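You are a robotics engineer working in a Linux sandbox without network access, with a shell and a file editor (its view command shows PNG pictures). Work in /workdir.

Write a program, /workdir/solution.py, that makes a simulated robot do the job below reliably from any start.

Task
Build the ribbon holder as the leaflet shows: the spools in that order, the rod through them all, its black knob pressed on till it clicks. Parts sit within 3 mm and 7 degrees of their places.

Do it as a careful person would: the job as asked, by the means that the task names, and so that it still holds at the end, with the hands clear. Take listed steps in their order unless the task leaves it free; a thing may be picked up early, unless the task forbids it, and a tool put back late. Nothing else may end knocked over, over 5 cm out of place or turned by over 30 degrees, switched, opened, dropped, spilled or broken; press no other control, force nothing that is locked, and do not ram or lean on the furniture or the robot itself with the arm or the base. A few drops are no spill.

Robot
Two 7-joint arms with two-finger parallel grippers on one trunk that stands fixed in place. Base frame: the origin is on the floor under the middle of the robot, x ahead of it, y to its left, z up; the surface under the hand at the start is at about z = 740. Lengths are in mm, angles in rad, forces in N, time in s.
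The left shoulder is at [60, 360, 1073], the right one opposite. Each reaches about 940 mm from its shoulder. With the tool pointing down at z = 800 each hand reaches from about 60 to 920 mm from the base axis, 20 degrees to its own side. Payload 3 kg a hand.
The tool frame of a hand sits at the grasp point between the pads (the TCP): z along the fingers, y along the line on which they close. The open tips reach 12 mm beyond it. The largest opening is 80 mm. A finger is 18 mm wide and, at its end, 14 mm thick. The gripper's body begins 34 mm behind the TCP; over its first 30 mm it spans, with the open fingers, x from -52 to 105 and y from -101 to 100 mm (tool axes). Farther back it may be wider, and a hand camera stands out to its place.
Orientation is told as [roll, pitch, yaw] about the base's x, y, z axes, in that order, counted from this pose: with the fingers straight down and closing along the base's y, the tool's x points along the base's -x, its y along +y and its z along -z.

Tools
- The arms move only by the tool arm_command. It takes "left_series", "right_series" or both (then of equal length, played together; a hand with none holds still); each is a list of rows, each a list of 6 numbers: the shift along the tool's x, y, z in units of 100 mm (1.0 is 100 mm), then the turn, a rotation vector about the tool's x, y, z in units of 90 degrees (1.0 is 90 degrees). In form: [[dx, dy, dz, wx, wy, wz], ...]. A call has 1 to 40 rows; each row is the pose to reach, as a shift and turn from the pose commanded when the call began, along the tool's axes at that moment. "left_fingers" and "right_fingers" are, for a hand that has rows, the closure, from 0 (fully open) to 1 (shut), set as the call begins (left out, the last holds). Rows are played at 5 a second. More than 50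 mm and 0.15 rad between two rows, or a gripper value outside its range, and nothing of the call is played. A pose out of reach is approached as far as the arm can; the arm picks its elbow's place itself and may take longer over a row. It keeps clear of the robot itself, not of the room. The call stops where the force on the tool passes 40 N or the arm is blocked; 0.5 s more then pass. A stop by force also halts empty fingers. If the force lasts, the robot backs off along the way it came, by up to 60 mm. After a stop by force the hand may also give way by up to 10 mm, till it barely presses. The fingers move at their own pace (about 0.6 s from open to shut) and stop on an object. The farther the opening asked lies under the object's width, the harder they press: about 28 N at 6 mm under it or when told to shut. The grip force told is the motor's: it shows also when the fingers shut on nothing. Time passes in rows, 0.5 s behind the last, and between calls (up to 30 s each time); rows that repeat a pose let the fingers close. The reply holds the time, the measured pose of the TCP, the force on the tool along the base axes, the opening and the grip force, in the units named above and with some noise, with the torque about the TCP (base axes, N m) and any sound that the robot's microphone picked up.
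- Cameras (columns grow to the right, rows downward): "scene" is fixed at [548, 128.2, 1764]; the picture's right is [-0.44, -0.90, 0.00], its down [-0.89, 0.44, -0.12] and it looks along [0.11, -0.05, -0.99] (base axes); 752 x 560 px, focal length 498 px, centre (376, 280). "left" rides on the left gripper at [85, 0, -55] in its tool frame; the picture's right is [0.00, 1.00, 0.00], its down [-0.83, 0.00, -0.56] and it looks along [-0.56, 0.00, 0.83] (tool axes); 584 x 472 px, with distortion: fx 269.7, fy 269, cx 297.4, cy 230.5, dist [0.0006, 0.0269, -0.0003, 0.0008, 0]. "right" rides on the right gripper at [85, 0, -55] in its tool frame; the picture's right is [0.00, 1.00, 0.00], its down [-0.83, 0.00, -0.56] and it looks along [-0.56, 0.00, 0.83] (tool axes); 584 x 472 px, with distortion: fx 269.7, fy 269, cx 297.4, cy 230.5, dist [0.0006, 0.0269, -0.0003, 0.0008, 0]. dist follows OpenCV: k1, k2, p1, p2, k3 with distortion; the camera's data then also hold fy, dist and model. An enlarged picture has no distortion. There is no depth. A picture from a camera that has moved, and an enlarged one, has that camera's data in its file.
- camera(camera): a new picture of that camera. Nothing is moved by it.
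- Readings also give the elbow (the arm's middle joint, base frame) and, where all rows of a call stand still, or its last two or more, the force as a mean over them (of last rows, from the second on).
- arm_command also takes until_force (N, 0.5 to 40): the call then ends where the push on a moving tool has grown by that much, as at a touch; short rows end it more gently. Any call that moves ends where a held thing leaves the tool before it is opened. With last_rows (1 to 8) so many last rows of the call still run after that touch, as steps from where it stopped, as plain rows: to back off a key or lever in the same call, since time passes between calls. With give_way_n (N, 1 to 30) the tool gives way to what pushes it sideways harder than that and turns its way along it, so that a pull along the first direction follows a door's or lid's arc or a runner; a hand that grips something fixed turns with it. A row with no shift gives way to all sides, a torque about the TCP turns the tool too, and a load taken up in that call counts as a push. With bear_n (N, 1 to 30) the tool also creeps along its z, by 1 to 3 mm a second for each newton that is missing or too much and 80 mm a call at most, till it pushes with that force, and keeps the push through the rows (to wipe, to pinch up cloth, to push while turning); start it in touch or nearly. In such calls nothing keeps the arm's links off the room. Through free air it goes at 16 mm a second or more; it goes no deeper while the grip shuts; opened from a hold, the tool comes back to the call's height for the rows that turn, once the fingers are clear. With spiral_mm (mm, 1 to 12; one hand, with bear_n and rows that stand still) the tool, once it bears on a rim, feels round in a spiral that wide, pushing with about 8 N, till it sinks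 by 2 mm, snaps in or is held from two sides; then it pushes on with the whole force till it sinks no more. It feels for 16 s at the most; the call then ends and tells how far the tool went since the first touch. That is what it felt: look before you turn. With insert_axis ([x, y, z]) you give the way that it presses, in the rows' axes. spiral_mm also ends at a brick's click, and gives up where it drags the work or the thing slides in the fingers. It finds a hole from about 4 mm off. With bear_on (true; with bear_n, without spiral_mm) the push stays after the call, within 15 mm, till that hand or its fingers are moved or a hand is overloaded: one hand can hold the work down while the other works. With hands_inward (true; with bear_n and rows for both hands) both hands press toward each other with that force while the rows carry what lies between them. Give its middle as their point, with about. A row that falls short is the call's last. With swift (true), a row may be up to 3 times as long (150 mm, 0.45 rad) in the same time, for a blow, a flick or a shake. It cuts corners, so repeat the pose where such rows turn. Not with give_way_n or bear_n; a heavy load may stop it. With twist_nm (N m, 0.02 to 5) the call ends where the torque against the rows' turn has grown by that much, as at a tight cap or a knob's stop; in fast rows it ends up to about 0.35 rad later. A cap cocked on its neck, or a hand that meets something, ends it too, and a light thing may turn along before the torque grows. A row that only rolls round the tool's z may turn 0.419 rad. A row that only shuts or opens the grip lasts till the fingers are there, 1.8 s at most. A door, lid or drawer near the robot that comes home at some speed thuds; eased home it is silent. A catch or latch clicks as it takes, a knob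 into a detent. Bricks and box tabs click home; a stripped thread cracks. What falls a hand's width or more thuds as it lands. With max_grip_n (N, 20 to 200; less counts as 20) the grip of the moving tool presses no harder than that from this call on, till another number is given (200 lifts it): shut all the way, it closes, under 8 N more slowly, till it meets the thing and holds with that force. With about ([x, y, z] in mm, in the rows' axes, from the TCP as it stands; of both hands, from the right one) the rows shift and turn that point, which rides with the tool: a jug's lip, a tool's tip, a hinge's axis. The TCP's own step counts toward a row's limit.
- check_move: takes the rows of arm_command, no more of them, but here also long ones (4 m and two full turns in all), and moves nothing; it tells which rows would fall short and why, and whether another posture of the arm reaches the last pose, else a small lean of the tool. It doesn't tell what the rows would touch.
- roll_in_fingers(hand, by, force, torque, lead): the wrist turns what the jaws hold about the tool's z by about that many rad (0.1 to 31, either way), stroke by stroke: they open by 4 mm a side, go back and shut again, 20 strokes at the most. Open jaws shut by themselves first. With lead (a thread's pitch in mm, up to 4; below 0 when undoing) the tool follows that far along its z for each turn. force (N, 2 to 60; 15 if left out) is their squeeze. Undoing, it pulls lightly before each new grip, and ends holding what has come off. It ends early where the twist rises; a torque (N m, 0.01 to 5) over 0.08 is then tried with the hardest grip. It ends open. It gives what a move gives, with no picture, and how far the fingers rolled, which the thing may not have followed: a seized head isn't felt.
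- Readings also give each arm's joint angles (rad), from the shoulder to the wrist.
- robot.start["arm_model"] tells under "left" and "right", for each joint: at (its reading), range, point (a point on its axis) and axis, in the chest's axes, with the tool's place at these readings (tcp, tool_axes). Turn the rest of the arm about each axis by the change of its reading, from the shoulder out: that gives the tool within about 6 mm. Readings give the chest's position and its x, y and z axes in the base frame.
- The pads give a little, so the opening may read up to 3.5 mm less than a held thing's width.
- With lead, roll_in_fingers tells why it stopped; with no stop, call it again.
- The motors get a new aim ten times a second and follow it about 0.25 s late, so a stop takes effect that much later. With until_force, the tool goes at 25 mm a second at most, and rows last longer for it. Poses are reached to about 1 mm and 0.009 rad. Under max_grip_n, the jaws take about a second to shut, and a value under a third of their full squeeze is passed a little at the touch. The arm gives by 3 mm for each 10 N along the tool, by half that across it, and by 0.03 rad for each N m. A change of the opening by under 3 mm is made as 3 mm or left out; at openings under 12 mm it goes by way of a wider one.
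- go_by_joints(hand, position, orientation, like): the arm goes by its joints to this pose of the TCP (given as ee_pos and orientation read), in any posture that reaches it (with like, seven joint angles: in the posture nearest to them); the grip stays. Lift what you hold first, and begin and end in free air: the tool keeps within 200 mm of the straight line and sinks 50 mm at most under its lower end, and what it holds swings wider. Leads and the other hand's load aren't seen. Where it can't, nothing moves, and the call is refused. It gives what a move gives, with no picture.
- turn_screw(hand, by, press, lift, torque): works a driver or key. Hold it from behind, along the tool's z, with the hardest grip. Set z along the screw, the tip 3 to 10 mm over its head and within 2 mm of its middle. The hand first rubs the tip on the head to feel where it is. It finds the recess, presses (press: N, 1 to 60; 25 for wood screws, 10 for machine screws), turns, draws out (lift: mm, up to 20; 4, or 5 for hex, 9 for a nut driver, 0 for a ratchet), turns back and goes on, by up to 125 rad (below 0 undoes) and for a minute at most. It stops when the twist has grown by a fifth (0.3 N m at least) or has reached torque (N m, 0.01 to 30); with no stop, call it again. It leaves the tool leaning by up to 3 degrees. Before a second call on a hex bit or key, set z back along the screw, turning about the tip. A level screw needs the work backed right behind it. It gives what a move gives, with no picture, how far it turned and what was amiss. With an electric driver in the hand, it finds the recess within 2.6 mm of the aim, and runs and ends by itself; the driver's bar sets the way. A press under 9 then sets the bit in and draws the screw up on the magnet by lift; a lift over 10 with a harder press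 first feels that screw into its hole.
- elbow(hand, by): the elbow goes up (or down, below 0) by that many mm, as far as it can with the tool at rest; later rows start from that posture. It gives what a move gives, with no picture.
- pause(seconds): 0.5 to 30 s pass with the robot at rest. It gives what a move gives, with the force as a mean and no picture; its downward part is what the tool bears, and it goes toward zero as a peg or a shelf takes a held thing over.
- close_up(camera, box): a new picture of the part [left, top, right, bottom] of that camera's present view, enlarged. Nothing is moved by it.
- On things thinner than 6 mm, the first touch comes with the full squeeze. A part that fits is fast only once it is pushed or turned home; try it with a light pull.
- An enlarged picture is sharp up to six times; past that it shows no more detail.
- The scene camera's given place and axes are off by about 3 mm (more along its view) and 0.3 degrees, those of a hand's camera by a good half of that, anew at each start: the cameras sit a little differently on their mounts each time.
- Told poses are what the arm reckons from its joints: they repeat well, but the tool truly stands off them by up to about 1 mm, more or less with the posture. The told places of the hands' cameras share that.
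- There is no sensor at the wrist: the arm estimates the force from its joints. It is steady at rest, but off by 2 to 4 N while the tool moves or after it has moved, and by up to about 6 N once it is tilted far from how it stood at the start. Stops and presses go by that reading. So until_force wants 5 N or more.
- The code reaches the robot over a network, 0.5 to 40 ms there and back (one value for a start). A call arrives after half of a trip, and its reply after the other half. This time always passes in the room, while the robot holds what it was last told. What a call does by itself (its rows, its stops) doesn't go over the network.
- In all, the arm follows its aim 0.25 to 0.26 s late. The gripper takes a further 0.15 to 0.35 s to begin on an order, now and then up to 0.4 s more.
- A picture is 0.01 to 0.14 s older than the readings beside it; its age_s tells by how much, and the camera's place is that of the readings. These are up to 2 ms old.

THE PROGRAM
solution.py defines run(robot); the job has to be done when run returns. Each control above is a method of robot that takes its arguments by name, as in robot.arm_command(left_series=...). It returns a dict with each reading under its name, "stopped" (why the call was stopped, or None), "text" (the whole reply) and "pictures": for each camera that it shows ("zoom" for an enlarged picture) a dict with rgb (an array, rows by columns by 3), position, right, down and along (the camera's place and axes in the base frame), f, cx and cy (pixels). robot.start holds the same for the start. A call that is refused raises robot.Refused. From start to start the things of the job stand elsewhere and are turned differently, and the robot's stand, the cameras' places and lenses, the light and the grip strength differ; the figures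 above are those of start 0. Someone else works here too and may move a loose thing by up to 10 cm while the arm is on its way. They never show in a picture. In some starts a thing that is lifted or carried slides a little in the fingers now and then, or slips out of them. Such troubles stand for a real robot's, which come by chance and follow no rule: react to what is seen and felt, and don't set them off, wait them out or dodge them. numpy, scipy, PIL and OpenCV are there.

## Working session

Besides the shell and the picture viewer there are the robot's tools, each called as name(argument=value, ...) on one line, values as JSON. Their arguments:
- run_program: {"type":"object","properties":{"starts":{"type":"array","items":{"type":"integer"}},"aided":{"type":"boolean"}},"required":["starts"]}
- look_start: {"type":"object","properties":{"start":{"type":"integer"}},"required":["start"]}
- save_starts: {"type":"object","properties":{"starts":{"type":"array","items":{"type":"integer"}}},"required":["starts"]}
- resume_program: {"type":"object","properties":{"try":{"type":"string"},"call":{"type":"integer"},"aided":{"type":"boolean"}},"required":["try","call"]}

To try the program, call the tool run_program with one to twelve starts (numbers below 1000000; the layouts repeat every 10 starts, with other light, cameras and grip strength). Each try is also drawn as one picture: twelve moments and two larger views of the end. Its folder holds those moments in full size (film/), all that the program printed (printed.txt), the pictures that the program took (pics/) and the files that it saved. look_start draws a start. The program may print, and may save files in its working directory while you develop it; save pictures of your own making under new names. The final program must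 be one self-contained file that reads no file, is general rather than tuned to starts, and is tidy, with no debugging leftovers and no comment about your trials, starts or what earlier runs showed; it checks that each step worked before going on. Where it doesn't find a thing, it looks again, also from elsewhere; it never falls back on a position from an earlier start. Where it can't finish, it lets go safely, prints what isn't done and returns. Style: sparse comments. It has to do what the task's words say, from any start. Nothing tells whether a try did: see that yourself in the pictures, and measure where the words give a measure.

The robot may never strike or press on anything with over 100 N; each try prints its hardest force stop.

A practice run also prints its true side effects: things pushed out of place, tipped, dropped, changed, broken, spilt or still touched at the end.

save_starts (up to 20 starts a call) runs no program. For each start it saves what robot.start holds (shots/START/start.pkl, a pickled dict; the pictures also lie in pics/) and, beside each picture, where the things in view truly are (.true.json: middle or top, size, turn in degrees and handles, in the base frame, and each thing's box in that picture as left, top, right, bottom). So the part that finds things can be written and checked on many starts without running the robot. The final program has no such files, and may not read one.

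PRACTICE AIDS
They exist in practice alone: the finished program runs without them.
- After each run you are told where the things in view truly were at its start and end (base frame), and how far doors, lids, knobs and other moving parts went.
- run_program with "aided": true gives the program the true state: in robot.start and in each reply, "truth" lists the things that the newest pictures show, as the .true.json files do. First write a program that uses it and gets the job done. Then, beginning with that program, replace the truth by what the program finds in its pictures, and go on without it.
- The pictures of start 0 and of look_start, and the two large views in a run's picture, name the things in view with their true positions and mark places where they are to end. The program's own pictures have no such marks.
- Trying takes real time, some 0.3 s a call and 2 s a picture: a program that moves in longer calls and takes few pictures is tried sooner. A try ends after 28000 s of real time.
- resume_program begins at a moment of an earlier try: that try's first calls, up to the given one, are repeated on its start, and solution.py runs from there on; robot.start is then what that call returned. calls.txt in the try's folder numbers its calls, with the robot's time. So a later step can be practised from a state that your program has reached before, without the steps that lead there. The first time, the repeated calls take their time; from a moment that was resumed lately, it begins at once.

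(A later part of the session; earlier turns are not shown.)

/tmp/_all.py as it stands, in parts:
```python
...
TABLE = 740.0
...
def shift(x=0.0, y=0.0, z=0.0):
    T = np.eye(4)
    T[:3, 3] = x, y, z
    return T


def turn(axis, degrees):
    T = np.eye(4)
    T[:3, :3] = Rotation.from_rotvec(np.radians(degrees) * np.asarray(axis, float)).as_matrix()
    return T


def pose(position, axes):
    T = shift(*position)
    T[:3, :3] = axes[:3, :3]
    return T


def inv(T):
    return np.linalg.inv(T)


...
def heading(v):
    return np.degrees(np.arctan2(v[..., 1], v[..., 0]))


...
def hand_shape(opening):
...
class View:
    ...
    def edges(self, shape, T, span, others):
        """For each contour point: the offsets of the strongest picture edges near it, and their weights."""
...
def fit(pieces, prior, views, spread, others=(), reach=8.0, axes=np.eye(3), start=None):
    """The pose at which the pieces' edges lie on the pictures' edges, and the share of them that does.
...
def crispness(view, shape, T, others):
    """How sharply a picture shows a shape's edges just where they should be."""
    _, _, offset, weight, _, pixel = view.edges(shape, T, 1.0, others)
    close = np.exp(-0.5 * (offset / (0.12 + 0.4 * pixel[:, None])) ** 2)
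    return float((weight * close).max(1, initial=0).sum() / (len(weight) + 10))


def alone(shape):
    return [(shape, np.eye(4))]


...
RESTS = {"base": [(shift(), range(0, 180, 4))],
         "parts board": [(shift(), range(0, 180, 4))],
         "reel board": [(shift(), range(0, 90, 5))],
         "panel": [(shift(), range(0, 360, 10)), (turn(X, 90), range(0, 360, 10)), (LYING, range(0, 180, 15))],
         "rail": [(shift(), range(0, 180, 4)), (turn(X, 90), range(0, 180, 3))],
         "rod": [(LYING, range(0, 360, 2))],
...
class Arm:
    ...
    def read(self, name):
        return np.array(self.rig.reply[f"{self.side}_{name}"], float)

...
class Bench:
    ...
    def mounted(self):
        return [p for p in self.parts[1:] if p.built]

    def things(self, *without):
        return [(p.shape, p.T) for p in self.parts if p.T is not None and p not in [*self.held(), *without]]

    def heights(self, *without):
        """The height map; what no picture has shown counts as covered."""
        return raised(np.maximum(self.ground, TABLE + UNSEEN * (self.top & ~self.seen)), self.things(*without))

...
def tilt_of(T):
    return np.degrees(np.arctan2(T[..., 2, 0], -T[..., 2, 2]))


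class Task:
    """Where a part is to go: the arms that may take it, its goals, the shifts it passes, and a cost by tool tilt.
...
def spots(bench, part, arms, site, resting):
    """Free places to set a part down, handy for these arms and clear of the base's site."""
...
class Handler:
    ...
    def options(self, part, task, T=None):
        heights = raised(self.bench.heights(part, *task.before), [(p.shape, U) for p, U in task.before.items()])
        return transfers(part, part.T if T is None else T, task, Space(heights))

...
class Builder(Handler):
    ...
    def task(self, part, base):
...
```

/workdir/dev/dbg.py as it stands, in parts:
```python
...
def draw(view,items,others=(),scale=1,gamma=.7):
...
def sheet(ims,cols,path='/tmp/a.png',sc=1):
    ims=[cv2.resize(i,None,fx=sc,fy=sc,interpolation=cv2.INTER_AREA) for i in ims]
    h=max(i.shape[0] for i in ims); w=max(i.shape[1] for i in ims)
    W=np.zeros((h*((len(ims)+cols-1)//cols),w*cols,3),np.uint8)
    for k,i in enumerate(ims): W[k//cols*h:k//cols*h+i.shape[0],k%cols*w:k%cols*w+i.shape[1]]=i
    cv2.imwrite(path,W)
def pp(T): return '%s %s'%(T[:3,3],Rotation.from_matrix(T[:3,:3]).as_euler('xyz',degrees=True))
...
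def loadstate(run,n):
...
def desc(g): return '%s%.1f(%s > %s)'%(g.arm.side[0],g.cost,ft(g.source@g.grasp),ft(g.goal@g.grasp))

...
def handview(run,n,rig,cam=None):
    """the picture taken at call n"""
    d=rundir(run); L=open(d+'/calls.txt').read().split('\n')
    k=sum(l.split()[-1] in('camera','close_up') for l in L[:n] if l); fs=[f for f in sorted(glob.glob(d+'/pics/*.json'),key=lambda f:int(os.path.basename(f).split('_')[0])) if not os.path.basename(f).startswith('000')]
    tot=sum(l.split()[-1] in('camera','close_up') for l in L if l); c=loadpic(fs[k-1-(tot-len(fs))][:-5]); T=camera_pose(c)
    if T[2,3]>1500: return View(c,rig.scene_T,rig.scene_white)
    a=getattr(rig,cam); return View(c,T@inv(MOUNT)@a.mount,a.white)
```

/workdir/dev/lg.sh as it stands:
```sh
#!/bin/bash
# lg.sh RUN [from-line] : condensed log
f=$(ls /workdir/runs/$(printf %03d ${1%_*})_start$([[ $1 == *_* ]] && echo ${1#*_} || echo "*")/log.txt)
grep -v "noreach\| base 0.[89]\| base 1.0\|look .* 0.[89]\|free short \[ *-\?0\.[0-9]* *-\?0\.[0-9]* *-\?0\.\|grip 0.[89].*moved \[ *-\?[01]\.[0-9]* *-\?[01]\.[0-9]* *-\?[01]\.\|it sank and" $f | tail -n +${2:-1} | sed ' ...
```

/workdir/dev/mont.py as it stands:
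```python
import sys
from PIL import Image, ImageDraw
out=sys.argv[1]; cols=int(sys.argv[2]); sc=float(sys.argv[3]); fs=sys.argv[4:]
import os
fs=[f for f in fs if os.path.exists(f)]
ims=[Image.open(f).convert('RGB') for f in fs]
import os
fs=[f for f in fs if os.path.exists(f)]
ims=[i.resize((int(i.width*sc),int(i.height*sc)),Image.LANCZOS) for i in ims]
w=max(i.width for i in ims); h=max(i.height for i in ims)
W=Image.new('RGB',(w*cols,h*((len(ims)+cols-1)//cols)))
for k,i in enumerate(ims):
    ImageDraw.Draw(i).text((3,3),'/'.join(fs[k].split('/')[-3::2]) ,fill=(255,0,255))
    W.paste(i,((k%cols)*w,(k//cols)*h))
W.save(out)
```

```bash
cd /workdir && dev/lg.sh 36_123 | sed -n '/== lower top rail/,$p' | head -30; for s in 120 121 122 124 125 126 127 128 129; do echo "-- $s"; grep -A14 "== lower top rail" runs/036_start$s/log.txt | grep "picked\|base\|check\|grip" | sed 's/  */ /g' | cut -c1-150 | head -7; done
```

```text
344 == lower top rail wall 902
352 feel right free short [-0.2 -1.1 0.2] F [-0.4 0.8 0. ]
354 picked top rail right c2.1 [ 744.1 -215.7 762.7] y10.6 t3.9 -> [714.1 24.3 841.2] y70.3 t4.0 w33.2
357 TROUBLE in see_base the base is not where it was
357 == clear_hands wall 930
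359 put_away right
364 feel right hit short [ 0.4 -0.5 3.6] F [-2.2 -0.8 0.4]
373 == lower top rail wall 961
381 picked top rail right c2.1 [ 744.5 -215.6 762.2] y10.6 t3.9 -> [715.7 24.8 841.1] y70.3 t3.9 w33.2
384 TROUBLE in see_base the base is not where it was
384 == clear_hands wall 986
386 put_away right
391 feel right hit short [ 0.6 -1. 3.5] F [-1.6 -0.3 1.4]
400 == lower top rail wall 1016
408 picked top rail right c2.1 [ 745.5 -216.4 761.9] y10.2 t3.9 -> [715.6 25. 840.6] y70.1 t3.9 w33.2
411 TROUBLE in see_base the base is not where it was
411 == clear_hands wall 1038
413 put_away right
419 feel right free short [1. 0.8 2.9] F [-2.6 -0.1 7.3]
429 == lower top rail wall 1068
437 picked top rail right c2.1 [ 745.9 -215.8 762.1] y9.9 t4.3 -> [715.4 24.5 841.6] y70.2 t4.4 w33.2
440 TROUBLE in see_base the base is not where it was
440 == clear_hands wall 1094
442 put_away right
447 feel right hit short [0.1 0.3 3.8] F [-0.6 0.2 0.9]
456 == lower top rail wall 1121
464 picked top rail right c2.1 [ 746.2 -215.8 762.6] y10.0 t4.1 -> [715.5 24.9 842.1] y70.2 t4.1 w33.2
467 TROUBLE in see_base the base is not where it was
467 == clear_hands wall 1144
469 put_away right
-- 120
496 picked top rail right c1.1 [ 724.3 -201. 764.3] y0.4 t20.1 -> [631. 57.3 843.7] y90.6 t20.1 w33.2
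499 grip 0.97 [631.6 55.5 867.3] moved [-0. -0.3 -1.1] [-0.3 0. 0.1]
499 base 0.97 [632.1 56. 750.2] moved [ 1. 0.4 -0.8] [0. 0. 0.1]
502 grip 0.97 [632.3 55.8 852.9] moved [ 0. 0. -0.] [0. 0. 0.]
502 base 0.97 [632.1 55.8 750.3] moved [ 0.1 -0.1 -0.7] [ 0. -0. 0.]
508 grip 0.96 [632.3 56.3 832.9] moved [0. 0. 0.1] [0. 0. 0.]
511 base 0.98 [632. 55.6 750.2] moved [-0.2 -0.2 -0.8] [-0. -0. 0.]
-- 121
447 picked top rail right c0.6 [ 704.7 -382.4 763.9] y28.3 t23.9 -> [ 630.4 -105. 842. ] y88.8 t24.1 w33.2
450 grip 0.97 [ 630.1 -107.2 867.9] moved [-0. -0.5 -1.1] [ 0.3 0. -0.1]
450 base 0.96 [ 632.6 -111.1 750.7] moved [ 2.2 -5.2 -0.3] [ 0. 0. -0.4]
453 grip 0.97 [ 633. -110.6 853.5] moved [ 0. -0. 0.] [ 0.1 0. -0. ]
453 base 0.96 [ 632.5 -111.2 750.6] moved [-0.1 -0.1 -0.4] [ 0. -0. -0.1]
459 grip 0.97 [ 633.8 -110.7 833.6] moved [-0. 0. -0.] [ 0.4 -0. -0. ]
462 base 0.98 [ 632.7 -111. 750.7] moved [ 0.2 0.1 -0.3] [ 0. -0. 0.1]
-- 122
353 picked top rail right c0.8 [ 726.8 -390. 765.6] y2.9 t24.1 -> [688.7 -65.5 844.1] y110.1 t24.2 w33.0
356 grip 0.97 [688.5 -66.9 866.4] moved [ 0.1 -0.6 -2.1] [ 0.2 0.1 -0.1]
356 base 0.97 [690.5 -67.3 750.2] moved [ 1.5 -0.8 -0.8] [ 0. 0. -0.4]
359 grip 0.97 [690.6 -67.2 853.1] moved [-0. -0. 0.] [0. 0. 0.]
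359 base 0.97 [690.1 -68. 750. ] moved [-0.4 -0.7 -1. ] [-0. -0. -0.]
365 grip 0.97 [690.7 -67.7 832.9] moved [-0. 0.1 0.4] [0.4 0.2 0. ]
368 base 0.98 [690.7 -68.9 749.3] moved [ 0.6 -0.9 -1.7] [-0. -0. -0.1]
-- 124
334 picked top rail right c0.9 [ 702.1 -312.2 764.8] y3.1 t24.0 -> [626.5 -6.9 842.9] y92.4 t24.4 w33.3
337 grip 0.97 [625.2 -9.1 863.4] moved [ 0. -0.8 -5.5] [ 0.8 0. -0. ]
337 base 0.95 [628.3 -7.3 751.1] moved [1.8 1.1 0.1] [ 0. -0. -0.4]
340 grip 0.97 [627.6 -7. 853.3] moved [-0. -0. -0.2] [-0.1 -0. 0. ]
340 base 0.93 [628.2 -7.5 750.9] moved [-0.1 -0.2 -0.1] [ 0. -0. -0.]
346 grip 0.97 [628.1 -6.6 833.6] moved [-0. 0.1 -0.1] [ 0.7 0. -0. ]
349 base 0.98 [628.3 -8.3 749.7] moved [ 0. -0.8 -1.3] [ 0. -0. -0.2]
-- 125
454 picked top rail right c0.9 [ 742.1 -308.2 764.2] y-0.2 t19.8 -> [630. -15.9 844.4] y92.0 t20.0 w33.3
457 grip 0.97 [629.5 -17.5 868.9] moved [-0. -0.8 -1. ] [ 0.2 0. -0.1]
457 base 0.97 [630.1 -15.6 750.6] moved [ 0.1 1.4 -0.4] [ 0. 0. -0.2]
460 grip 0.97 [630. -15.7 853.5] moved [-0. 0. -0.1] [-0.1 0. -0. ]
460 base 0.93 [630. -15.7 750.6] moved [-0.1 -0. -0.4] [ 0. 0. -0.1]
466 grip 0.97 [629.8 -14.6 833.4] moved [0. 0. 0.1] [ 0.3 0. -0. ]
469 base 0.98 [630.1 -15.6 750.3] moved [ 0.1 0.1 -0.7] [-0. -0. 0.1]
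-- 126
360 picked top rail right c1.0 [ 841.5 -196.9 754.9] y-180.0 t23.9 -> [697.3 -66.6 842.1] y110.1 t24.1 w33.3
363 grip 0.97 [697.9 -68.7 866.8] moved [ 0.3 -0.9 -1.6] [ 0.6 0.2 -0.3]
363 base 0.97 [698.2 -68. 750.4] moved [ 0.5 -0.5 -0.6] [ 0. 0. -0.4]
366 grip 0.97 [698.1 -69. 853. ] moved [ 0. -0. -0.1] [-0. -0. -0.]
366 base 0.95 [698.2 -68. 750.6] moved [-0. -0.1 -0.4] [0. 0. 0.1]
372 grip 0.97 [698.9 -67.8 833.2] moved [-0. 0.1 0.1] [0.8 0.3 0. ]
375 base 0.98 [697.3 -68.9 749.5] moved [-0.8 -0.9 -1.5] [ 0. 0. -0.]
-- 127
429 picked top rail right c1.3 [ 684.7 -286.4 765.1] y-1.5 t23.6 -> [629.6 -12.8 843.9] y89.5 t23.9 w33.3
432 grip 0.97 [628.4 -14.3 865.4] moved [-0.1 -0.7 -1.3] [ 0. -0. -0.]
432 base 0.95 [631. -14.3 750.4] moved [ 1.5 -0. -0.6] [ 0. -0. 0.3]
435 grip 0.97 [630.6 -14. 853.8] moved [ 0. -0. 0.2] [ 0.4 0. -0. ]
435 base 0.94 [631.4 -14.3 750.4] moved [ 0.3 0. -0.6] [ 0. -0. -0.]
441 grip 0.97 [631.3 -12.3 833.3] moved [-0. 0.1 0.3] [0.5 0. 0. ]
444 base 0.98 [631.3 -14.3 750.8] moved [-0.1 0. -0.2] [ 0. -0. -0.1]
-- 128
414 picked top rail right c1.2 [ 731.3 -295.9 763.8] y5.9 t24.1 -> [628.7 -53.9 843.3] y89.8 t24.0 w33.1
417 grip 0.97 [627.9 -54.8 868. ] moved [ 0. -0.3 -0.9] [ 0.2 -0. 0. ]
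417 base 0.97 [629.3 -55. 749.9] moved [ 0.7 0.1 -1.1] [ 0. -0. -0.5]
420 grip 0.96 [628.9 -55.2 852.8] moved [ 0. -0. -0.1] [ 0. 0. -0.]
420 base 0.97 [629.1 -55.3 749.7] moved [-0.2 -0.3 -1.3] [-0. -0. 0.1]
426 grip 0.97 [629.5 -55.1 832.5] moved [0. 0. 0.] [ 0.3 0. -0. ]
429 base 0.98 [629.4 -55.5 749.7] moved [ 0.2 -0.2 -1.3] [-0. -0. -0.]
-- 129
324 picked top rail right c0.7 [ 707.8 -407.4 765.2] y-1.2 t24.0 -> [ 631.4 -117.8 844.1] y90.0 t24.0 w33.3
327 grip 0.97 [ 631.6 -119.1 867.1] moved [-0.1 -0.6 -1.5] [-0. -0. 0.1]
327 base 0.97 [ 632.6 -121.5 750.4] moved [ 1.3 -2.5 -0.6] [ 0. -0. -0.4]
330 grip 0.96 [ 633. -121.9 854. ] moved [ 0. -0. 0.3] [ 0.5 -0. -0. ]
330 base 0.97 [ 632.6 -121.6 750.2] moved [ 0.1 -0.1 -0.8] [-0. -0. -0.]
336 grip 0.97 [ 633.2 -120.8 833.1] moved [-0. 0.1 0.1] [ 0.3 0. -0. ]
339 base 0.98 [ 632.4 -121.8 750.2] moved [-0.2 -0.2 -0.8] [ 0. -0. 0.1]
```

```bash
cd /workdir && cat > /tmp/t1.py <<'EOF'
exec(open('dev/dbg.py').read())
B,b,rig=loadstate('36_123',344)
print(pp(b.base.T), pp(b.rail.T))
t=B.task(b.rail,b.base.T)
gs=B.options(b.rail,t)
print(len(gs))
seen=set()
for g in gs:
    key=(g.arm.side,round(heading((g.source@g.grasp)[:3,1])/20),round(heading((g.goal@g.grasp)[:3,1])/20),round(tilt_of(g.goal@g.grasp)/8))
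    if key not in seen: seen.add(key); print(desc(g))
EOF
python3 /tmp/t1.py; grep -n "noreach" runs/036_start123/log.txt | sed -n '/34[4-9]\|35[0-4]/p' | head
```

```text
[714.14  24.34 749.34] [   0.04   -0.08 -109.76] [ 745.21 -214.19  753.04] [-0.09 -0.06  9.94]
94
r2.2(745,-214,762 y9 t3 > 714,24,842 y70 t4)
r2.5(745,-214,762 y9 t0 > 714,24,841 y70 t0)
r3.2(745,-214,763 y9 t11 > 714,25,843 y70 t12)
r3.5(744,-214,763 y9 t-8 > 713,23,842 y70 t-7)
r3.7(744,-214,762 y-170 t4 > 714,24,842 y70 t4)
r4.0(745,-214,762 y-170 t0 > 714,24,841 y70 t0)
r4.1(746,-214,764 y9 t19 > 713,23,843 y-109 t19)
r4.7(744,-214,763 y-170 t12 > 714,25,843 y70 t12)
r4.8(746,-213,764 y9 t23 > 713,23,844 y-109 t23)
r4.9(745,-214,763 y-170 t-7 > 713,23,842 y70 t-7)
r5.3(743,-214,764 y9 t-16 > 713,23,843 y70 t-15)
r5.9(742,-214,765 y-170 t32 > 713,21,844 y-109 t31)
r6.0(744,-214,764 y-170 t24 > 713,23,844 y-109 t23)
r6.0(746,-213,763 y9 t11 > 713,23,843 y-109 t11)
r6.1(746,-213,764 y-170 t-15 > 713,23,843 y70 t-15)
r6.1(744,-214,763 y-170 t8 > 713,23,842 y-109 t7)
r6.4(745,-214,762 y9 t3 > 713,24,842 y-109 t3)
r6.4(744,-214,762 y-170 t4 > 714,24,842 y-109 t3)
r6.6(743,-214,764 y-170 t20 > 713,22,843 y-109 t19)
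r7.4(745,-214,762 y-170 t-3 > 714,24,842 y-109 t-4)
r7.5(745,-214,762 y9 t-4 > 714,24,842 y-109 t-4)
r7.5(744,-214,764 y9 t-24 > 713,23,844 y70 t-23)
r8.1(741,-214,765 y-170 t40 > 712,21,844 y-109 t39)
r9.4(746,-213,764 y-170 t-23 > 713,23,844 y70 t-23)
r11.6(745,-214,763 y-170 t-11 > 714,25,843 y-109 t-12)
r12.0(744,-214,763 y9 t-12 > 714,25,843 y-109 t-12)
r13.1(743,-214,764 y-170 t48 > 713,22,844 y-109 t47)
```

```bash
cd /workdir && sed 's/  */ /g' runs/036_start120/log.txt | awk '$1>=270 && $1<=312' | cut -c1-170; echo; sed 's/  */ /g' runs/036_start120/log.txt | awk '$1>=66 && $1<=112' | grep -v noreach| cut -c1-170
```

```text
274 feel left free short [0.3 0.1 4.5] F [-3.8 1.3 8.9]
277 base 0.97 [631.2 50.5 750.7] moved [ 0.3 0.2 -0.3] [-0.1 -0. -0.1]
277 check blue True 0.90 [631.4 21.5 777.3] moved [ 0.1 -0. -0.4] [0.8 0. 0.4]
277 == lower pink spool wall 739
281 look pink 0.92 [795.9 302.7 771.2] moved [0.3 0.5 0.7] [ 0.1 -0. -0.6]
283 feel left free short [ 0.3 0.3 -0.1] F [0.6 0.3 1.3]
285 picked pink spool left c1.6 [795.9 304.7 776.3] y89.7 t17.9 -> [631.4 -5.5 782.9] y90.2 t17.8 w49.2
288 grip 0.96 [632.7 -7.3 839.9] moved [-0.1 0.3 -0.8] [ 1. 0. -0.1]
288 base#5 0.82 [631.1 66.4 750.5] moved [-0.1 16. -0.5] [-0. -0. -0.1]
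290 feel left hit short [ 0.9 0.6 32.3] F [-2.1 0.8 -1.6]
291 STOP stopped in row 2 (left hand): the force on the tool passed its limit at 40 N (the readings
291 TROUBLE in lower the left arm stopped on its way: stopped in row 2 (left hand): the force on the tool passed its limit at 40 N (the readings are from after the stop);
291 == clear_hands wall 773
293 put_away left
296 grip 0.97 [764.2 71.1 803.6] moved [ 0. -0.7 7.8] [ 3.9 0. -0. ]
298 feel left hit short [-0.5 -0.2 3.3] F [-0.9 0.8 0.6]
301 look pink 0.91 [763.6 71.6 765. ] moved [ 0.1 -0.2 0.7] [0.3 0. 0.2]
306 base#6 0.86 [630.3 49.7 748.5] moved [ -0.8 -16.7 -2.5] [-0. 0. 0.]
307 check panel True 0.85 [630.4 133.9 791.8] moved [ 0.4 0.7 -1.7] [ 1. -0.1 0.1]
307 check panel True 0.82 [631.1 -34. 792.2] moved [ 0.6 -0.2 -1.3] [ 0.7 -0.5 0.7]
307 check red True 0.95 [630.3 108.5 772.2] moved [ 0.2 0.8 -3.3] [ 0.4 0. -0.2]
307 check yellow True 0.94 [630.4 79.4 773.7] moved [ 0.2 0.7 -1.8] [ 0.5 0. -0.1]
307 check green True 0.95 [630.5 50.3 772.7] moved [ 0.2 0.6 -2.8] [ 0.4 0. -0.3]
307 check blue False 0.80 [631.1 22.7 775.9] moved [0.8 1.9 0.3] [8.3 0. 1.2]
308 find blue spool [630.6 19.2 784.6] [-0. -1. -0.]
308 == lower pink spool wall 814
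312 look pink 0.91 [763.4 71.3 765.3] moved [-0.2 -0.3 0.3] [ 0.1 -0. -0.1]

 73 feel left hit short [-0.2 0.2 8.6] F [-0.5 2. -0.7]
 73 touch left -0.4
 74 stroke [ 715. -120.2 773.7] y169.0 t20.1 [732.2 -78.6 773.7] y169.0 t20.1 end [ 1.2 -1.7 -0.3] [-0.4 0.1 -0.1]
 78 look panel 0.89 [745.3 -80.7 751.7] moved [ 0.5 0.6 -6.4] [-2.1 -2. 0.3]
 78 restage first panel 
 82 look panel 0.89 [745.4 -81.2 751.9] moved [ 0.1 -0.5 0.2] [-0.1 -0.3 0.1]
 84 feel left hit short [0.5 0.4 5.4] F [-0.1 0.9 -0.3]
 84 TROUBLE in pick the fingers met something above the first panel
 84 == clear_hands wall 327
 91 base 0.82 [630.2 49.5 748.8] moved [-0. -0.3 -2.2] [-0. 0. 0.1]
 92 == lower first panel wall 345
 92 gather
 92 restage first panel 
 96 look panel 0.95 [746.2 -80.6 753.8] moved [0.8 0.6 1.9] [-1.6 1.8 -0.4]
 98 feel left hit short [ 0.3 -0.5 6.6] F [-1.3 -1.1 -0.7]
 98 TROUBLE in pick the fingers met something above the first panel
 98 == clear_hands wall 371
103 base 0.82 [630.2 49.5 748.9] moved [-0. -0. -2.1] [-0. 0. -0.]
104 == lower first panel wall 388
104 gather
104 restage first panel 
109 look panel 0.94 [747. -80.9 753.4] moved [ 0.8 -0.3 -0.4] [ 1.1 -0.8 -0.3]
111 feel left free short [-0.6 0.1 -0.4] F [ 1.2 0. -0.5]
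```

```bash
cd /workdir && python3 dev/mont.py /tmp/a.png 2 1.2 runs/036_start120/f288.jpg runs/036_start120/f277.jpg runs/036_start120/f082.jpg runs/036_start120/f096.jpg; grep -h " base#" runs/036_start12*/log.txt | sed 's/  */ /g' | cut -c1-120
```

```text
288 base#5 0.82 [631.1 66.4 750.5] moved [-0.1 16. -0.5] [-0. -0. -0.1]
306 base#6 0.86 [630.3 49.7 748.5] moved [ -0.8 -16.7 -2.5] [-0. 0. 0.]
548 base#2 0.81 [712.6 25.3 750.8] moved [-2.7 0.9 -0.2] [ 0. -0. 0.6]
```

View /tmp/a.png

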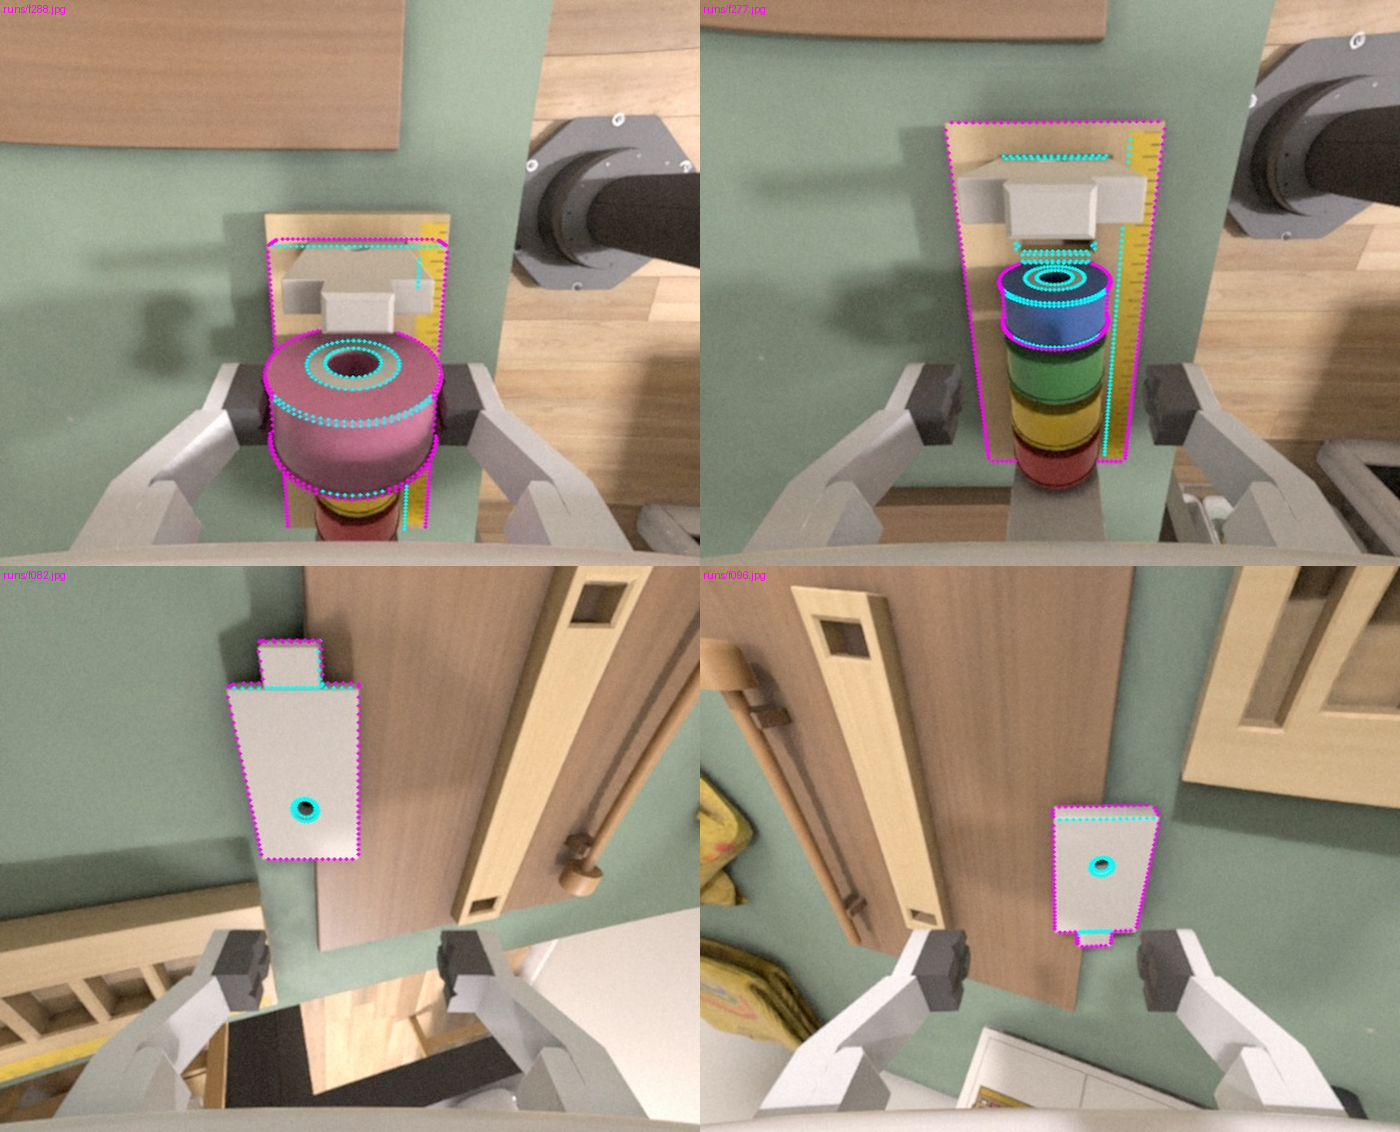

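```bash
cd /workdir && sed -n 286,290p runs/036_start120/calls.txt; cat > /tmp/t2.py <<'EOF'
exec(open('dev/dbg.py').read())
B,b,rig=loadstate('36_120',277)
v=handview('36_120',288,rig,'left')
T=v.T@inv(rig.left.mount)
v.blockers=[(hand_shape(49.2),T)]
sp=b.spools[4]
held=[(sp.shape, shift(632.7,-7.3,839.9)@pose((0,0,0),b.base.T@sp.place))]
T0=b.base.T
prior = shift(T0[0, 3], T0[1, 3], TABLE + 11) @ turn(Z, heading(T0[:3, 0]))
spread=np.array([5, 5, 1.5, 0.1, 0.1, 3])
ims=[]
for panels in (False,True):
  firm=[p for p in b.panels if panels]
  for nudge in [shift(), shift(y=9), shift(y=-9),turn(Z, 6), turn(Z, -6)] + [shift(x) for x in (-11, 11, -22, 22, -33, 33)]:
    T=prior@nudge
    others=b.things(b.base,*b.mounted(),sp)+held+[(p.shape,T@p.place) for p in b.mounted() if p not in firm]
    U,share=fit(alone(b.base.shape)+[(p.shape,p.place) for p in firm],T,[v],spread,others,5.5,prior[:3,:3])
    print(panels,nudge[:3,3],'%.2f'%share,(inv(prior)@U)[:3,3],len(v.edges(b.base.shape,U,1,others)[0]), '%.2f'%crispness(v,b.base.shape,U,others))
    if not len(ims) or (panels and len(ims)==1): ims.append(draw(v,[(b.base.shape,U)]+[(p.shape,U@p.place) for p in firm],others,1.3))
sheet(ims,2)
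EOF
python3 /tmp/t2.py
```

```text
286 425.3 s check_move
287 429.0 s arm_command
288 429.0 s camera
289 430.6 s arm_command
290 432.1 s arm_command
False [0. 0. 0.] 0.80 [0.33 0.65 0.07] 192 0.54
False [0. 9. 0.] 0.49 [ 0.53  5.42 -0.7 ] 217 0.28
False [ 0. -9.  0.] 0.37 [  0.5  -13.54  -1.38] 224 0.28
False [0. 0. 0.] 0.70 [ 0.49  0.65 -0.11] 219 0.46
False [0. 0. 0.] 0.71 [ 0.48  0.68 -0.07] 214 0.47
False [-11.   0.   0.] 0.82 [-15.57   0.66  -0.05] 163 0.44
False [11.  0.  0.] 0.63 [14.28  0.62  0.24] 211 0.36
False [-22.   0.   0.] 0.72 [-17.58   0.68  -0.06] 205 0.31
False [22.  0.  0.] 0.59 [22.26  0.61  0.17] 224 0.31
False [-33.   0.   0.] 0.62 [-32.93   0.68  -0.1 ] 188 0.30
False [33.  0.  0.] 0.60 [31.17  0.59  0.23] 214 0.29
True [0. 0. 0.] 0.79 [ 0.92  0.67 -0.2 ] 345 0.32
True [0. 9. 0.] 0.46 [ 0.52  5.03 -2.13] 360 0.18
True [ 0. -9.  0.] 0.28 [  0.52 -12.6    1.64] 352 0.21
True [0. 0. 0.] 0.78 [ 0.92  0.72 -0.29] 347 0.31
True [0. 0. 0.] 0.44 [ 0.88 -0.9  -0.95] 353 0.19
True [-11.   0.   0.] 0.53 [-13.68   0.65  -0.04] 298 0.30
True [11.  0.  0.] 0.47 [13.83  0.62  0.18] 340 0.30
True [-22.   0.   0.] 0.62 [-17.37   0.66  -0.26] 289 0.26
True [22.  0.  0.] 0.44 [22.15  0.62  0.15] 337 0.26
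True [-33.   0.   0.] 0.51 [-32.95   0.69  -0.08] 219 0.28
True [33.  0.  0.] 0.47 [33.91  0.59  0.26] 337 0.22
```

View /tmp/a.png

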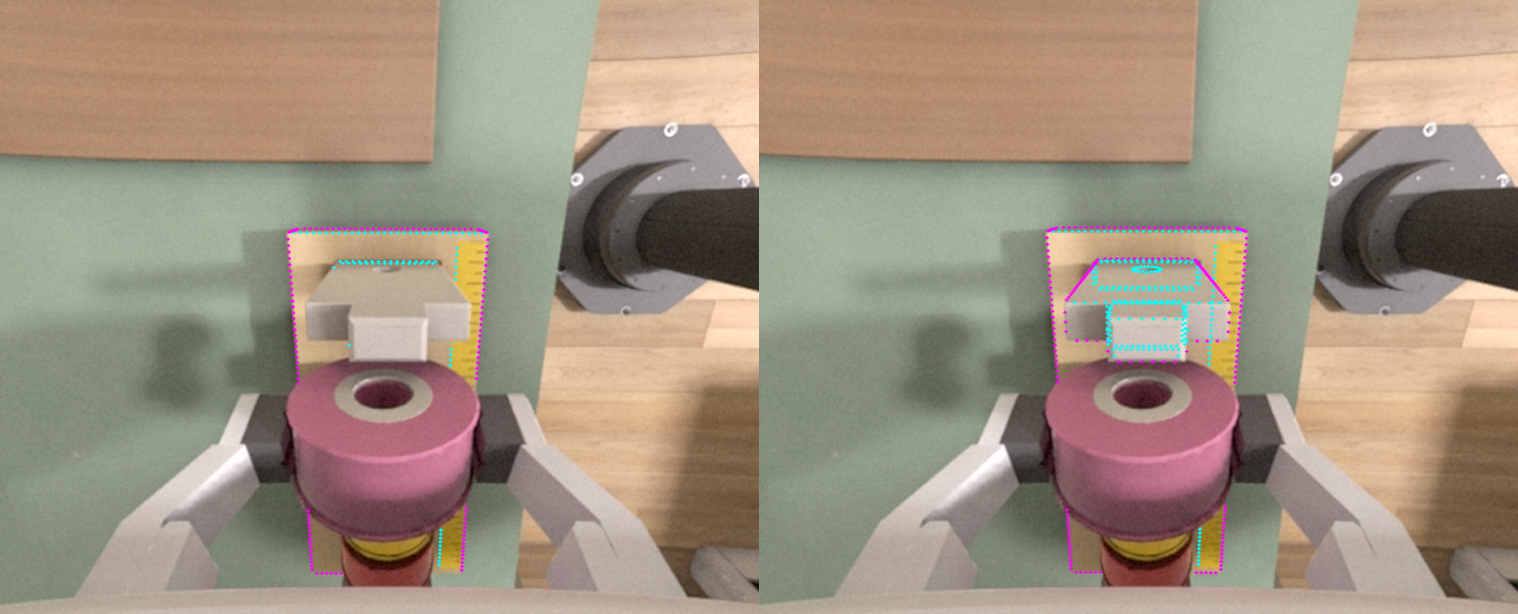

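```bash
cd /workdir && sed 's/  */ /g' runs/036_start120/log.txt | awk '$1>=400 && $1<=490' | grep -v "noreach\|check " | cut -c1-150; echo; sed 's/  */ /g' runs/036_start126/log.txt | awk '$1>=285 && $1<=345' | grep -v "noreach\|check " | cut -c1-150
```

```text
400 feel left hit short [0.3 0.1 3.9] F [-0.4 0.9 -0.5]
404 look knob 0.85 [805.2 137.1 750. ] moved [-1.1 -1. 0.1] [ -0.4 -0.1 134.8]
409 look knob 0.85 [805.2 137. 750. ] moved [ 0. -0.2 -0. ] [-0. 0. 0.]
411 feel left free short [ 0. 0.8 -0.4] F [-0.4 1.7 -2.2]
413 picked knob left c2.3 [804.7 136.4 756.2] y44.9 t-27.9 -> [630.1 158.6 778.1] y90.2 t62.2 w21.4
416 grip#3 0.93 [630.6 177.5 803.3] moved [ 0. -0.4 -4.9] [0.8 0. 0. ]
416 base 0.93 [631.3 51.8 750.5] moved [ 0.5 -0.1 -0.5] [-0. -0. 0.1]
419 feel right free short [ 0.4 -0.1 0.3] F [-2.5 -1.7 -0.6]
420 grip 0.93 [631. 178. 803.4] moved [-0. 0. 0.] [0.2 0. 0. ]
420 base 0.92 [631.3 53.5 750.6] moved [ 0. 1.7 -0.4] [-0. -0.1 0.1]
422 feel left hit short [ 0.5 -0.1 3.6] F [-0.3 2.7 0.1]
422 touch left -4.4
424 grip 0.85 [629.3 173.2 777. ] moved [-0.1 0. -0.1] [-1.2 -0. -0. ]
424 base 0.92 [631.1 53.3 750.3] moved [-0.2 -0.2 -0.7] [-0.1 -0.1 -0.1]
424 TROUBLE in press_knob the knob has turned in the fingers
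424 == clear_hands wall 1150
427 put_away left
436 TROUBLE in put_away go_by_joints was refused: it found no way there; nothing moved
438 put_away left
442 grip 0.93 [807.3 137.1 781.6] moved [0.2 0.2 0.4] [-0.7 0.8 -0. ]
444 feel left hit short [0.2 0.1 3.9] F [ 1.3 1.7 -1.2]
448 look knob 0.96 [806. 137.7 750. ] moved [-0.2 -0.4 0.1] [ 0.3 0.2 -44.9]
456 base 0.91 [630.2 53.5 748.2] moved [-0.9 0.3 -2.8] [-0. 0. -0.2]
457 == press_knob wall 1233
462 look knob 0.95 [806.2 137.9 750. ] moved [ 0.2 0.3 -0. ] [-0. 0. -0.]
464 feel left free short [-0.3 -0.1 -0.5] F [0.6 1.7 0.7]
466 picked knob left c2.3 [805. 136.7 756.1] y45.2 t-27.8 -> [629.7 160.2 776.9] y90.2 t62.2 w21.4
469 grip#3 0.91 [630. 177.8 801. ] moved [ 0. -1.5 -4.3] [0.4 0. 0. ]
469 base 0.92 [631.2 53.6 750.4] moved [ 1. 0.1 -0.6] [-0.1 -0.1 0.2]
472 feel right free short [ 0.6 -0.2 0.7] F [-1. -2.5 -0.7]
473 grip 0.91 [630.2 178.3 801.1] moved [-0. 0. 0.] [0.2 0. 0. ]
473 base 0.92 [631. 55.4 750.6] moved [-0.1 1.8 -0.4] [-0.1 -0. 0. ]
475 feel left hit short [-0.1 -0.9 2.9] F [0.1 2.1 2. ]
475 touch left -5.1
477 grip 0.91 [629.6 176.9 776.6] moved [-0.2 0.6 -0.3] [ 1.2 0. -0. ]
477 base 0.93 [631.1 55.6 750.3] moved [ 0. 0.2 -0.7] [-0.1 -0. 0. ]
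481 feel left hit short [0.4 6. 0.2] F [-1.6 2.5 0.6]
482 SOUND heard: snap
482 squeeze 22 [631.5 161.2 778.5] [635.3 -65.2 785.6] [-4.1 22.1 2.2] [ -2.8 -20.9 -0.4]
483 squeeze 2 [630.7 161.2 778.1] [633.2 -65.9 786. ] [-2. 3.2 1.1] [-0.7 -0.3 -0.5]
486 == lower top rail wall 1321

294 SWING
297 look knob 0.92 [ 664.1 -203. 750. ] moved [ 0.5 1.6 -0. ] [-0. 0. -0.]
299 feel left free short [ 1.1 0.5 -0.1] F [-1. -3.6 0.3]
301 picked knob left c23.4 [ 660.9 -203. 757.3] y-179.9 t52.2 -> [660.9 32. 780.3] y-69.7 t-38.0 w20.8
304 grip#5 0.82 [655.3 47.7 809.1] moved [-0. -0.5 1.5] [-10.9 -4. 0. ]
304 base 0.89 [698.7 -69.2 750.4] moved [ 0.2 -0. -0.6] [ 0. -0. -0.]
304 TROUBLE in press_knob the knob has turned in the fingers
304 == clear_hands wall 741
306 put_away left
309 grip 0.89 [610.4 86. 780.5] moved [ 0.2 -0.2 0.3] [ 1.2 -0. 0. ]
311 feel left hit short [-0. 0.5 5.6] F [ 0. -0.3 1. ]
315 look knob 0.90 [608.5 88.9 751. ] moved [-1.5 2.4 -1.6] [ 0. -179.8 -0. ]
320 base 0.98 [699.1 -68.2 753.5] moved [0.4 1. 2.5] [-0.1 -0. -0.3]
321 == press_knob wall 782
326 look knob 0.96 [608.7 88.2 751. ] moved [ 0.2 -0.7 0. ] [ 0. -0. -0.1]
328 feel left free short [-0.1 0.1 -0.9] F [-1.6 0.9 -0.4]
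330 picked knob left c2.8 [608.7 95.6 755.9] y89.8 t37.8 -> [662. 33.2 785.2] y110.2 t37.9 w21.1
333 grip 0.92 [655.7 48.9 811. ] moved [ 0.3 0. -0. ] [1.4 0.5 0.2]
333 base 0.90 [698.6 -69.3 750.3] moved [-0.5 -1.1 -0.7] [-0.2 -0.1 0.3]
336 feel right free short [ 0. -1.6 -0. ] F [ 2. -2. 0.2]
337 grip 0.88 [655.5 48.9 810.6] moved [ 0. 0.1 -0. ] [0.6 0.2 0.1]
337 base 0.93 [698.3 -68.5 750.3] moved [-0.2 0.8 -0.7] [-0.1 -0.1 0. ]
339 feel left hit short [-0.2 0.2 7.6] F [-0.9 -0.8 1.4]
339 touch left -0.4
341 grip 0.83 [656.7 44.3 777.2] moved [ 0.1 0.1 -0. ] [0.2 0.1 0.1]
341 base 0.92 [697.6 -67.5 750.7] moved [-0.7 1. -0.3] [-0.1 -0. -0.2]
345 feel left hit short [-1.5 4.5 0.2] F [-1. 0.7 1.8]
```

```bash
cd /workdir && sed 's/  */ /g' runs/036_start126/log.txt | awk '$1>=262 && $1<=301' | grep -v "check " | cut -c1-150; ls runs/036_start126/st*; sed 's/  */ /g' runs/036_start121/log.txt | awk '$1>=168 && $1<=225' | grep -v "noreach\|check " | cut -c1-150
```

```text
263 feel right free short [-1.1 -0.3 -0.4] F [ 1.9 1.2 -1. ]
267 feel right hit short [ 1.6 -4.4 0.6] F [ 1.8 -1.6 -0.1]
267 touch right -2.3
270 base 0.94 [698.5 -69.1 750.4] moved [-0.5 2.5 -0.6] [-0.2 -0.1 -0.1]
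270 == press_knob wall 673
270 restage knob 
273 noreach left 14 row 4: joint 6 at its end 
274 noreach left 5 row 4: joint 6 at its end 
275 noreach left 15 row 4: the arm would meet the other arm;
276 noreach left 6 row 4: the arm would meet the other arm;
277 noreach left 15 row 4: joint 7 at its end 
278 noreach left 6 row 4: joint 7 at its end 
279 noreach left 21 row 4: the arm is stretched; short by 4.
280 noreach left 12 row 4: the arm is stretched; short by 4.
281 noreach left 14 row 4: joint 6 at its end 
282 noreach left 5 row 4: joint 6 at its end 
283 noreach left 15 row 4: the arm would meet the other arm;
284 noreach left 6 row 4: the arm would meet the other arm;
285 noreach left 15 row 4: joint 7 at its end 
286 noreach left 6 row 4: joint 7 at its end 
287 noreach left 21 row 4: the arm is stretched; short by 4.
288 noreach left 12 row 4: the arm is stretched; short by 4.
289 noreach left 5 row 4: joint 6 at its end 
290 noreach left 6 row 4: the arm would meet the other arm;
291 noreach left 6 row 4: joint 7 at its end 
292 noreach left 12 row 4: the arm is stretched; short by 4.
294 SWING
297 look knob 0.92 [ 664.1 -203. 750. ] moved [ 0.5 1.6 -0. ] [-0. 0. -0.]
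299 feel left free short [ 1.1 0.5 -0.1] F [-1. -3.6 0.3]
301 picked knob left c23.4 [ 660.9 -203. 757.3] y-179.9 t52.2 -> [660.9 32. 780.3] y-69.7 t-38.0 w20.8
runs/036_start126/st021.pkl
runs/036_start126/st038.pkl
runs/036_start126/st096.pkl
runs/036_start126/st122.pkl
runs/036_start126/st146.pkl
runs/036_start126/st167.pkl
runs/036_start126/st188.pkl
runs/036_start126/st213.pkl
runs/036_start126/st234.pkl
runs/036_start126/st270.pkl
runs/036_start126/st321.pkl
runs/036_start126/st350.pkl
runs/036_start126/st375.pkl
168 look panel 0.83 [738.8 -91.9 745.1] moved [0.1 0.4 0.3] [-0. -0. 0.]
180 look panel 0.84 [738.7 -92.6 745. ] moved [-0.1 -0.6 -0. ] [ 0. 0. -0.]
192 look panel 0.83 [738.5 -92.5 745. ] moved [-0.2 0.1 -0. ] [0. 0. 0.]
204 look panel 0.83 [738.6 -92.3 745. ] moved [0.2 0.2 0. ] [-0. 0. 0.1]
204 TROUBLE in pick the first panel is never where it is expected
204 == clear_hands wall 536
209 base 0.96 [ 631.4 -109.8 748.5] moved [ 0.7 -0.6 -2.5] [-0. -0. 0.3]
210 == lower first panel wall 551
214 look panel 0.86 [738.5 -91.3 745.2] moved [-0.1 0.9 0.1] [-0. -0. 0.]
216 feel left free short [ 0.3 -0.2 0.5] F [ 0.8 -0.2 0.5]
218 picked first panel left c4.9 [738.9 -74. 757.3] y88.3 t40.2 -> [631.9 -14.1 810.9] y-90.1 t-49.8 w47.2
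222 grip 0.85 [632.6 -27.3 833. ] moved [ 0.1 -0.9 -0.4] [ 0.3 -0.1 0. ]
222 base 0.91 [ 629.5 -110.3 750.2] moved [-1.9 -0.5 -0.8] [-0. -0. -0.4]
224 feel left free short [-0.2 0.2 0.7] F [1. 1. 0.3]
225 grip 0.80 [630.1 -26.4 815.8] moved [-0. 0.1 -0. ] [ 0.1 -0. 0. ]
225 base 0.90 [ 629.4 -109.9 750.3] moved [-0.1 0.4 -0.7] [-0. -0. 0.]
```

```bash
cd /workdir && sed 's/  */ /g' runs/036_start121/log.txt | awk '$1>=120 && $1<=204' | grep -v "check " | cut -c1-110 | awk '!(/noreach/ && $1>168)'; cat > /tmp/t3.py <<'EOF'
exec(open('dev/dbg.py').read())
B,b,rig=loadstate('36_126',270)
k=b.knob
print(pp(b.base.T), pp(k.T), pp(b.rail.T))
t=B.task(k,b.base.T)
print([desc(g) for g in B.options(k,t)[:3]])
ch=[]
for cost,T in spots(b,k,t.arms,B.site,RESTS['knob'][0]):
    on=B.options(k,t,T)[:1]
    st=B.options(k,Task(rig.arms,[T]))[:1]
    print('%.1f'%cost,T[:3,3],[desc(g) for g in on],[desc(g) for g in st])
im=np.clip((b.heights()-740)*4+40,0,255).astype(np.uint8)[::-1,::-1]
cv2.imwrite('/tmp/a.png',im)
EOF
python3 /tmp/t3.py
```

```text
120 grip 0.87 [ 630.8 -192.1 815.2] moved [ 0.2 -0.2 -0.1] [0.7 0.2 0. ]
120 base 0.97 [ 631. -108.9 751. ] moved [0. 0.1 0. ] [ 0.1 -0. -0.2]
125 feel right free short [-0.6 -0.6 7.1] F [-5.5 0. 18.8]
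126 grip 0.83 [ 629.6 -192.8 796.2] moved [-0.1 0.2 0.1] [ 0.2 0.1 -0. ]
129 base 0.98 [ 630.7 -109.2 750.9] moved [-0.3 -0.3 -0.1] [ 0. -0. -0.1]
129 == lower first panel wall 411
129 restage first panel 
129 drag first panel
135 look panel 0.81 [719.1 -82.5 744. ] moved [-0.8 -0.6 -2. ] [-0.9 0.8 0. ]
135 restage first panel 
135 drag first panel
139 feel left hit short [-0.2 -0.3 8.6] F [-0.3 1.3 2.4]
139 touch left -0.4
140 stroke [710.3 -82.4 766.2] y171.0 t19.9 [729.6 -90.4 766.2] y171.0 t19.9 end [ 0. -0.7 -0.2] [-0.2 0. -0. 
144 look panel 0.83 [738.4 -91.1 745.2] moved [-3.8 0.9 -0.8] [-0. -0. -1.2]
145 noreach left 15 row 4: joint 2, 7 at its end 
146 noreach left 5 row 4: joint 2, 7 at its end 
147 noreach left 16 row 5: joint 2, 7 at its end 
148 noreach left 6 row 5: joint 2, 7 at its end 
149 noreach left 16 row 4: joint 2, 7 at its end 
150 noreach left 6 row 4: joint 2, 7 at its end 
151 noreach left 22 row 4: the arm is stretched; short by 2.
152 noreach left 12 row 4: the arm is stretched; short by 2.
156 look panel 0.84 [738.7 -92.3 744.8] moved [ 0.3 -1.2 -0.4] [ 0. 0. -0.1]
157 noreach left 18 row 4: the arm is stretched; short by 2.
158 noreach left 8 row 4: the arm is stretched; short by 2.
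159 noreach left 19 row 5: the arm is stretched; short by 1.
160 noreach left 9 row 5: the arm is stretched; short by 1.
161 noreach left 19 row 4: the arm is stretched; short by 1.
162 noreach left 9 row 4: the arm is stretched; short by 1.
163 noreach left 19 row 3: the arm is stretched; short by 2.
164 noreach left 9 row 3: the arm is stretched; short by 2.
168 look panel 0.83 [738.8 -91.9 745.1] moved [0.1 0.4 0.3] [-0. -0. 0.]
180 look panel 0.84 [738.7 -92.6 745. ] moved [-0.1 -0.6 -0. ] [ 0. 0. -0.]
192 look panel 0.83 [738.5 -92.5 745. ] moved [-0.2 0.1 -0. ] [0. 0. 0.]
204 look panel 0.83 [738.6 -92.3 745. ] moved [0.2 0.2 0. ] [-0. 0. 0.1]
204 TROUBLE in pick the first panel is never where it is expected
204 == clear_hands wall 536
[698.51 -69.13 750.44] [  0.03  -0.18 -69.63] [ 663.64 -204.51  750.  ] [ 0.   -0.01  0.  ] [ 840.98 -196.83  744.56] [-0.   -0.11  0.14]
['l24.6(659,-204,757 y-179 t52 > 660,32,781 y-69 t-38)', 'l24.6(659,-204,757 y-179 t52 > 660,31,781 y-69 t-38)', 'l24.7(659,-204,759 y-179 t52 > 660,33,781 y-69 t-38)']
5.9 [778.   8. 750.] ['l33.3(778,11,763 y75 t44 > 658,38,780 y-69 t-46)'] ['r2.0(664,-204,754 y15 t7 > 777,7,754 y-165 t8)']
7.1 [ 618. -154.  750.] ['l24.3(614,-156,757 y-150 t52 > 660,32,781 y-69 t-38)'] ['r0.1(663,-204,754 y15 t3 > 618,-153,754 y15 t3)']
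7.1 [608. -98. 750.] ['l24.2(604,-101,757 y-135 t52 > 660,32,781 y-69 t-38)'] ['r0.1(663,-204,755 y15 t0 > 608,-97,755 y30 t0)']
7.2 [598. -42. 750.] ['l24.2(594,-45,757 y-135 t52 > 660,32,781 y-69 t-38)'] ['r0.1(663,-204,755 y15 t0 > 598,-42,755 y15 t0)']
7.3 [590.  24. 750.] ['l24.6(586,21,761 y-150 t56 > 659,36,781 y-69 t-34)'] ['r0.1(663,-204,755 y15 t0 > 590,23,755 y15 t0)']
8.2 [ 616. -210.  750.] ['l24.4(611,-211,757 y-165 t52 > 660,32,781 y-69 t-38)'] ['r0.1(663,-204,754 y15 t3 > 616,-209,754 y15 t3)']
8.4 [610.  76. 750.] ['l24.6(606,73,757 y-150 t52 > 660,32,781 y-69 t-38)'] ['r0.2(663,-204,755 y15 t0 > 610,75,755 y0 t0)']
```

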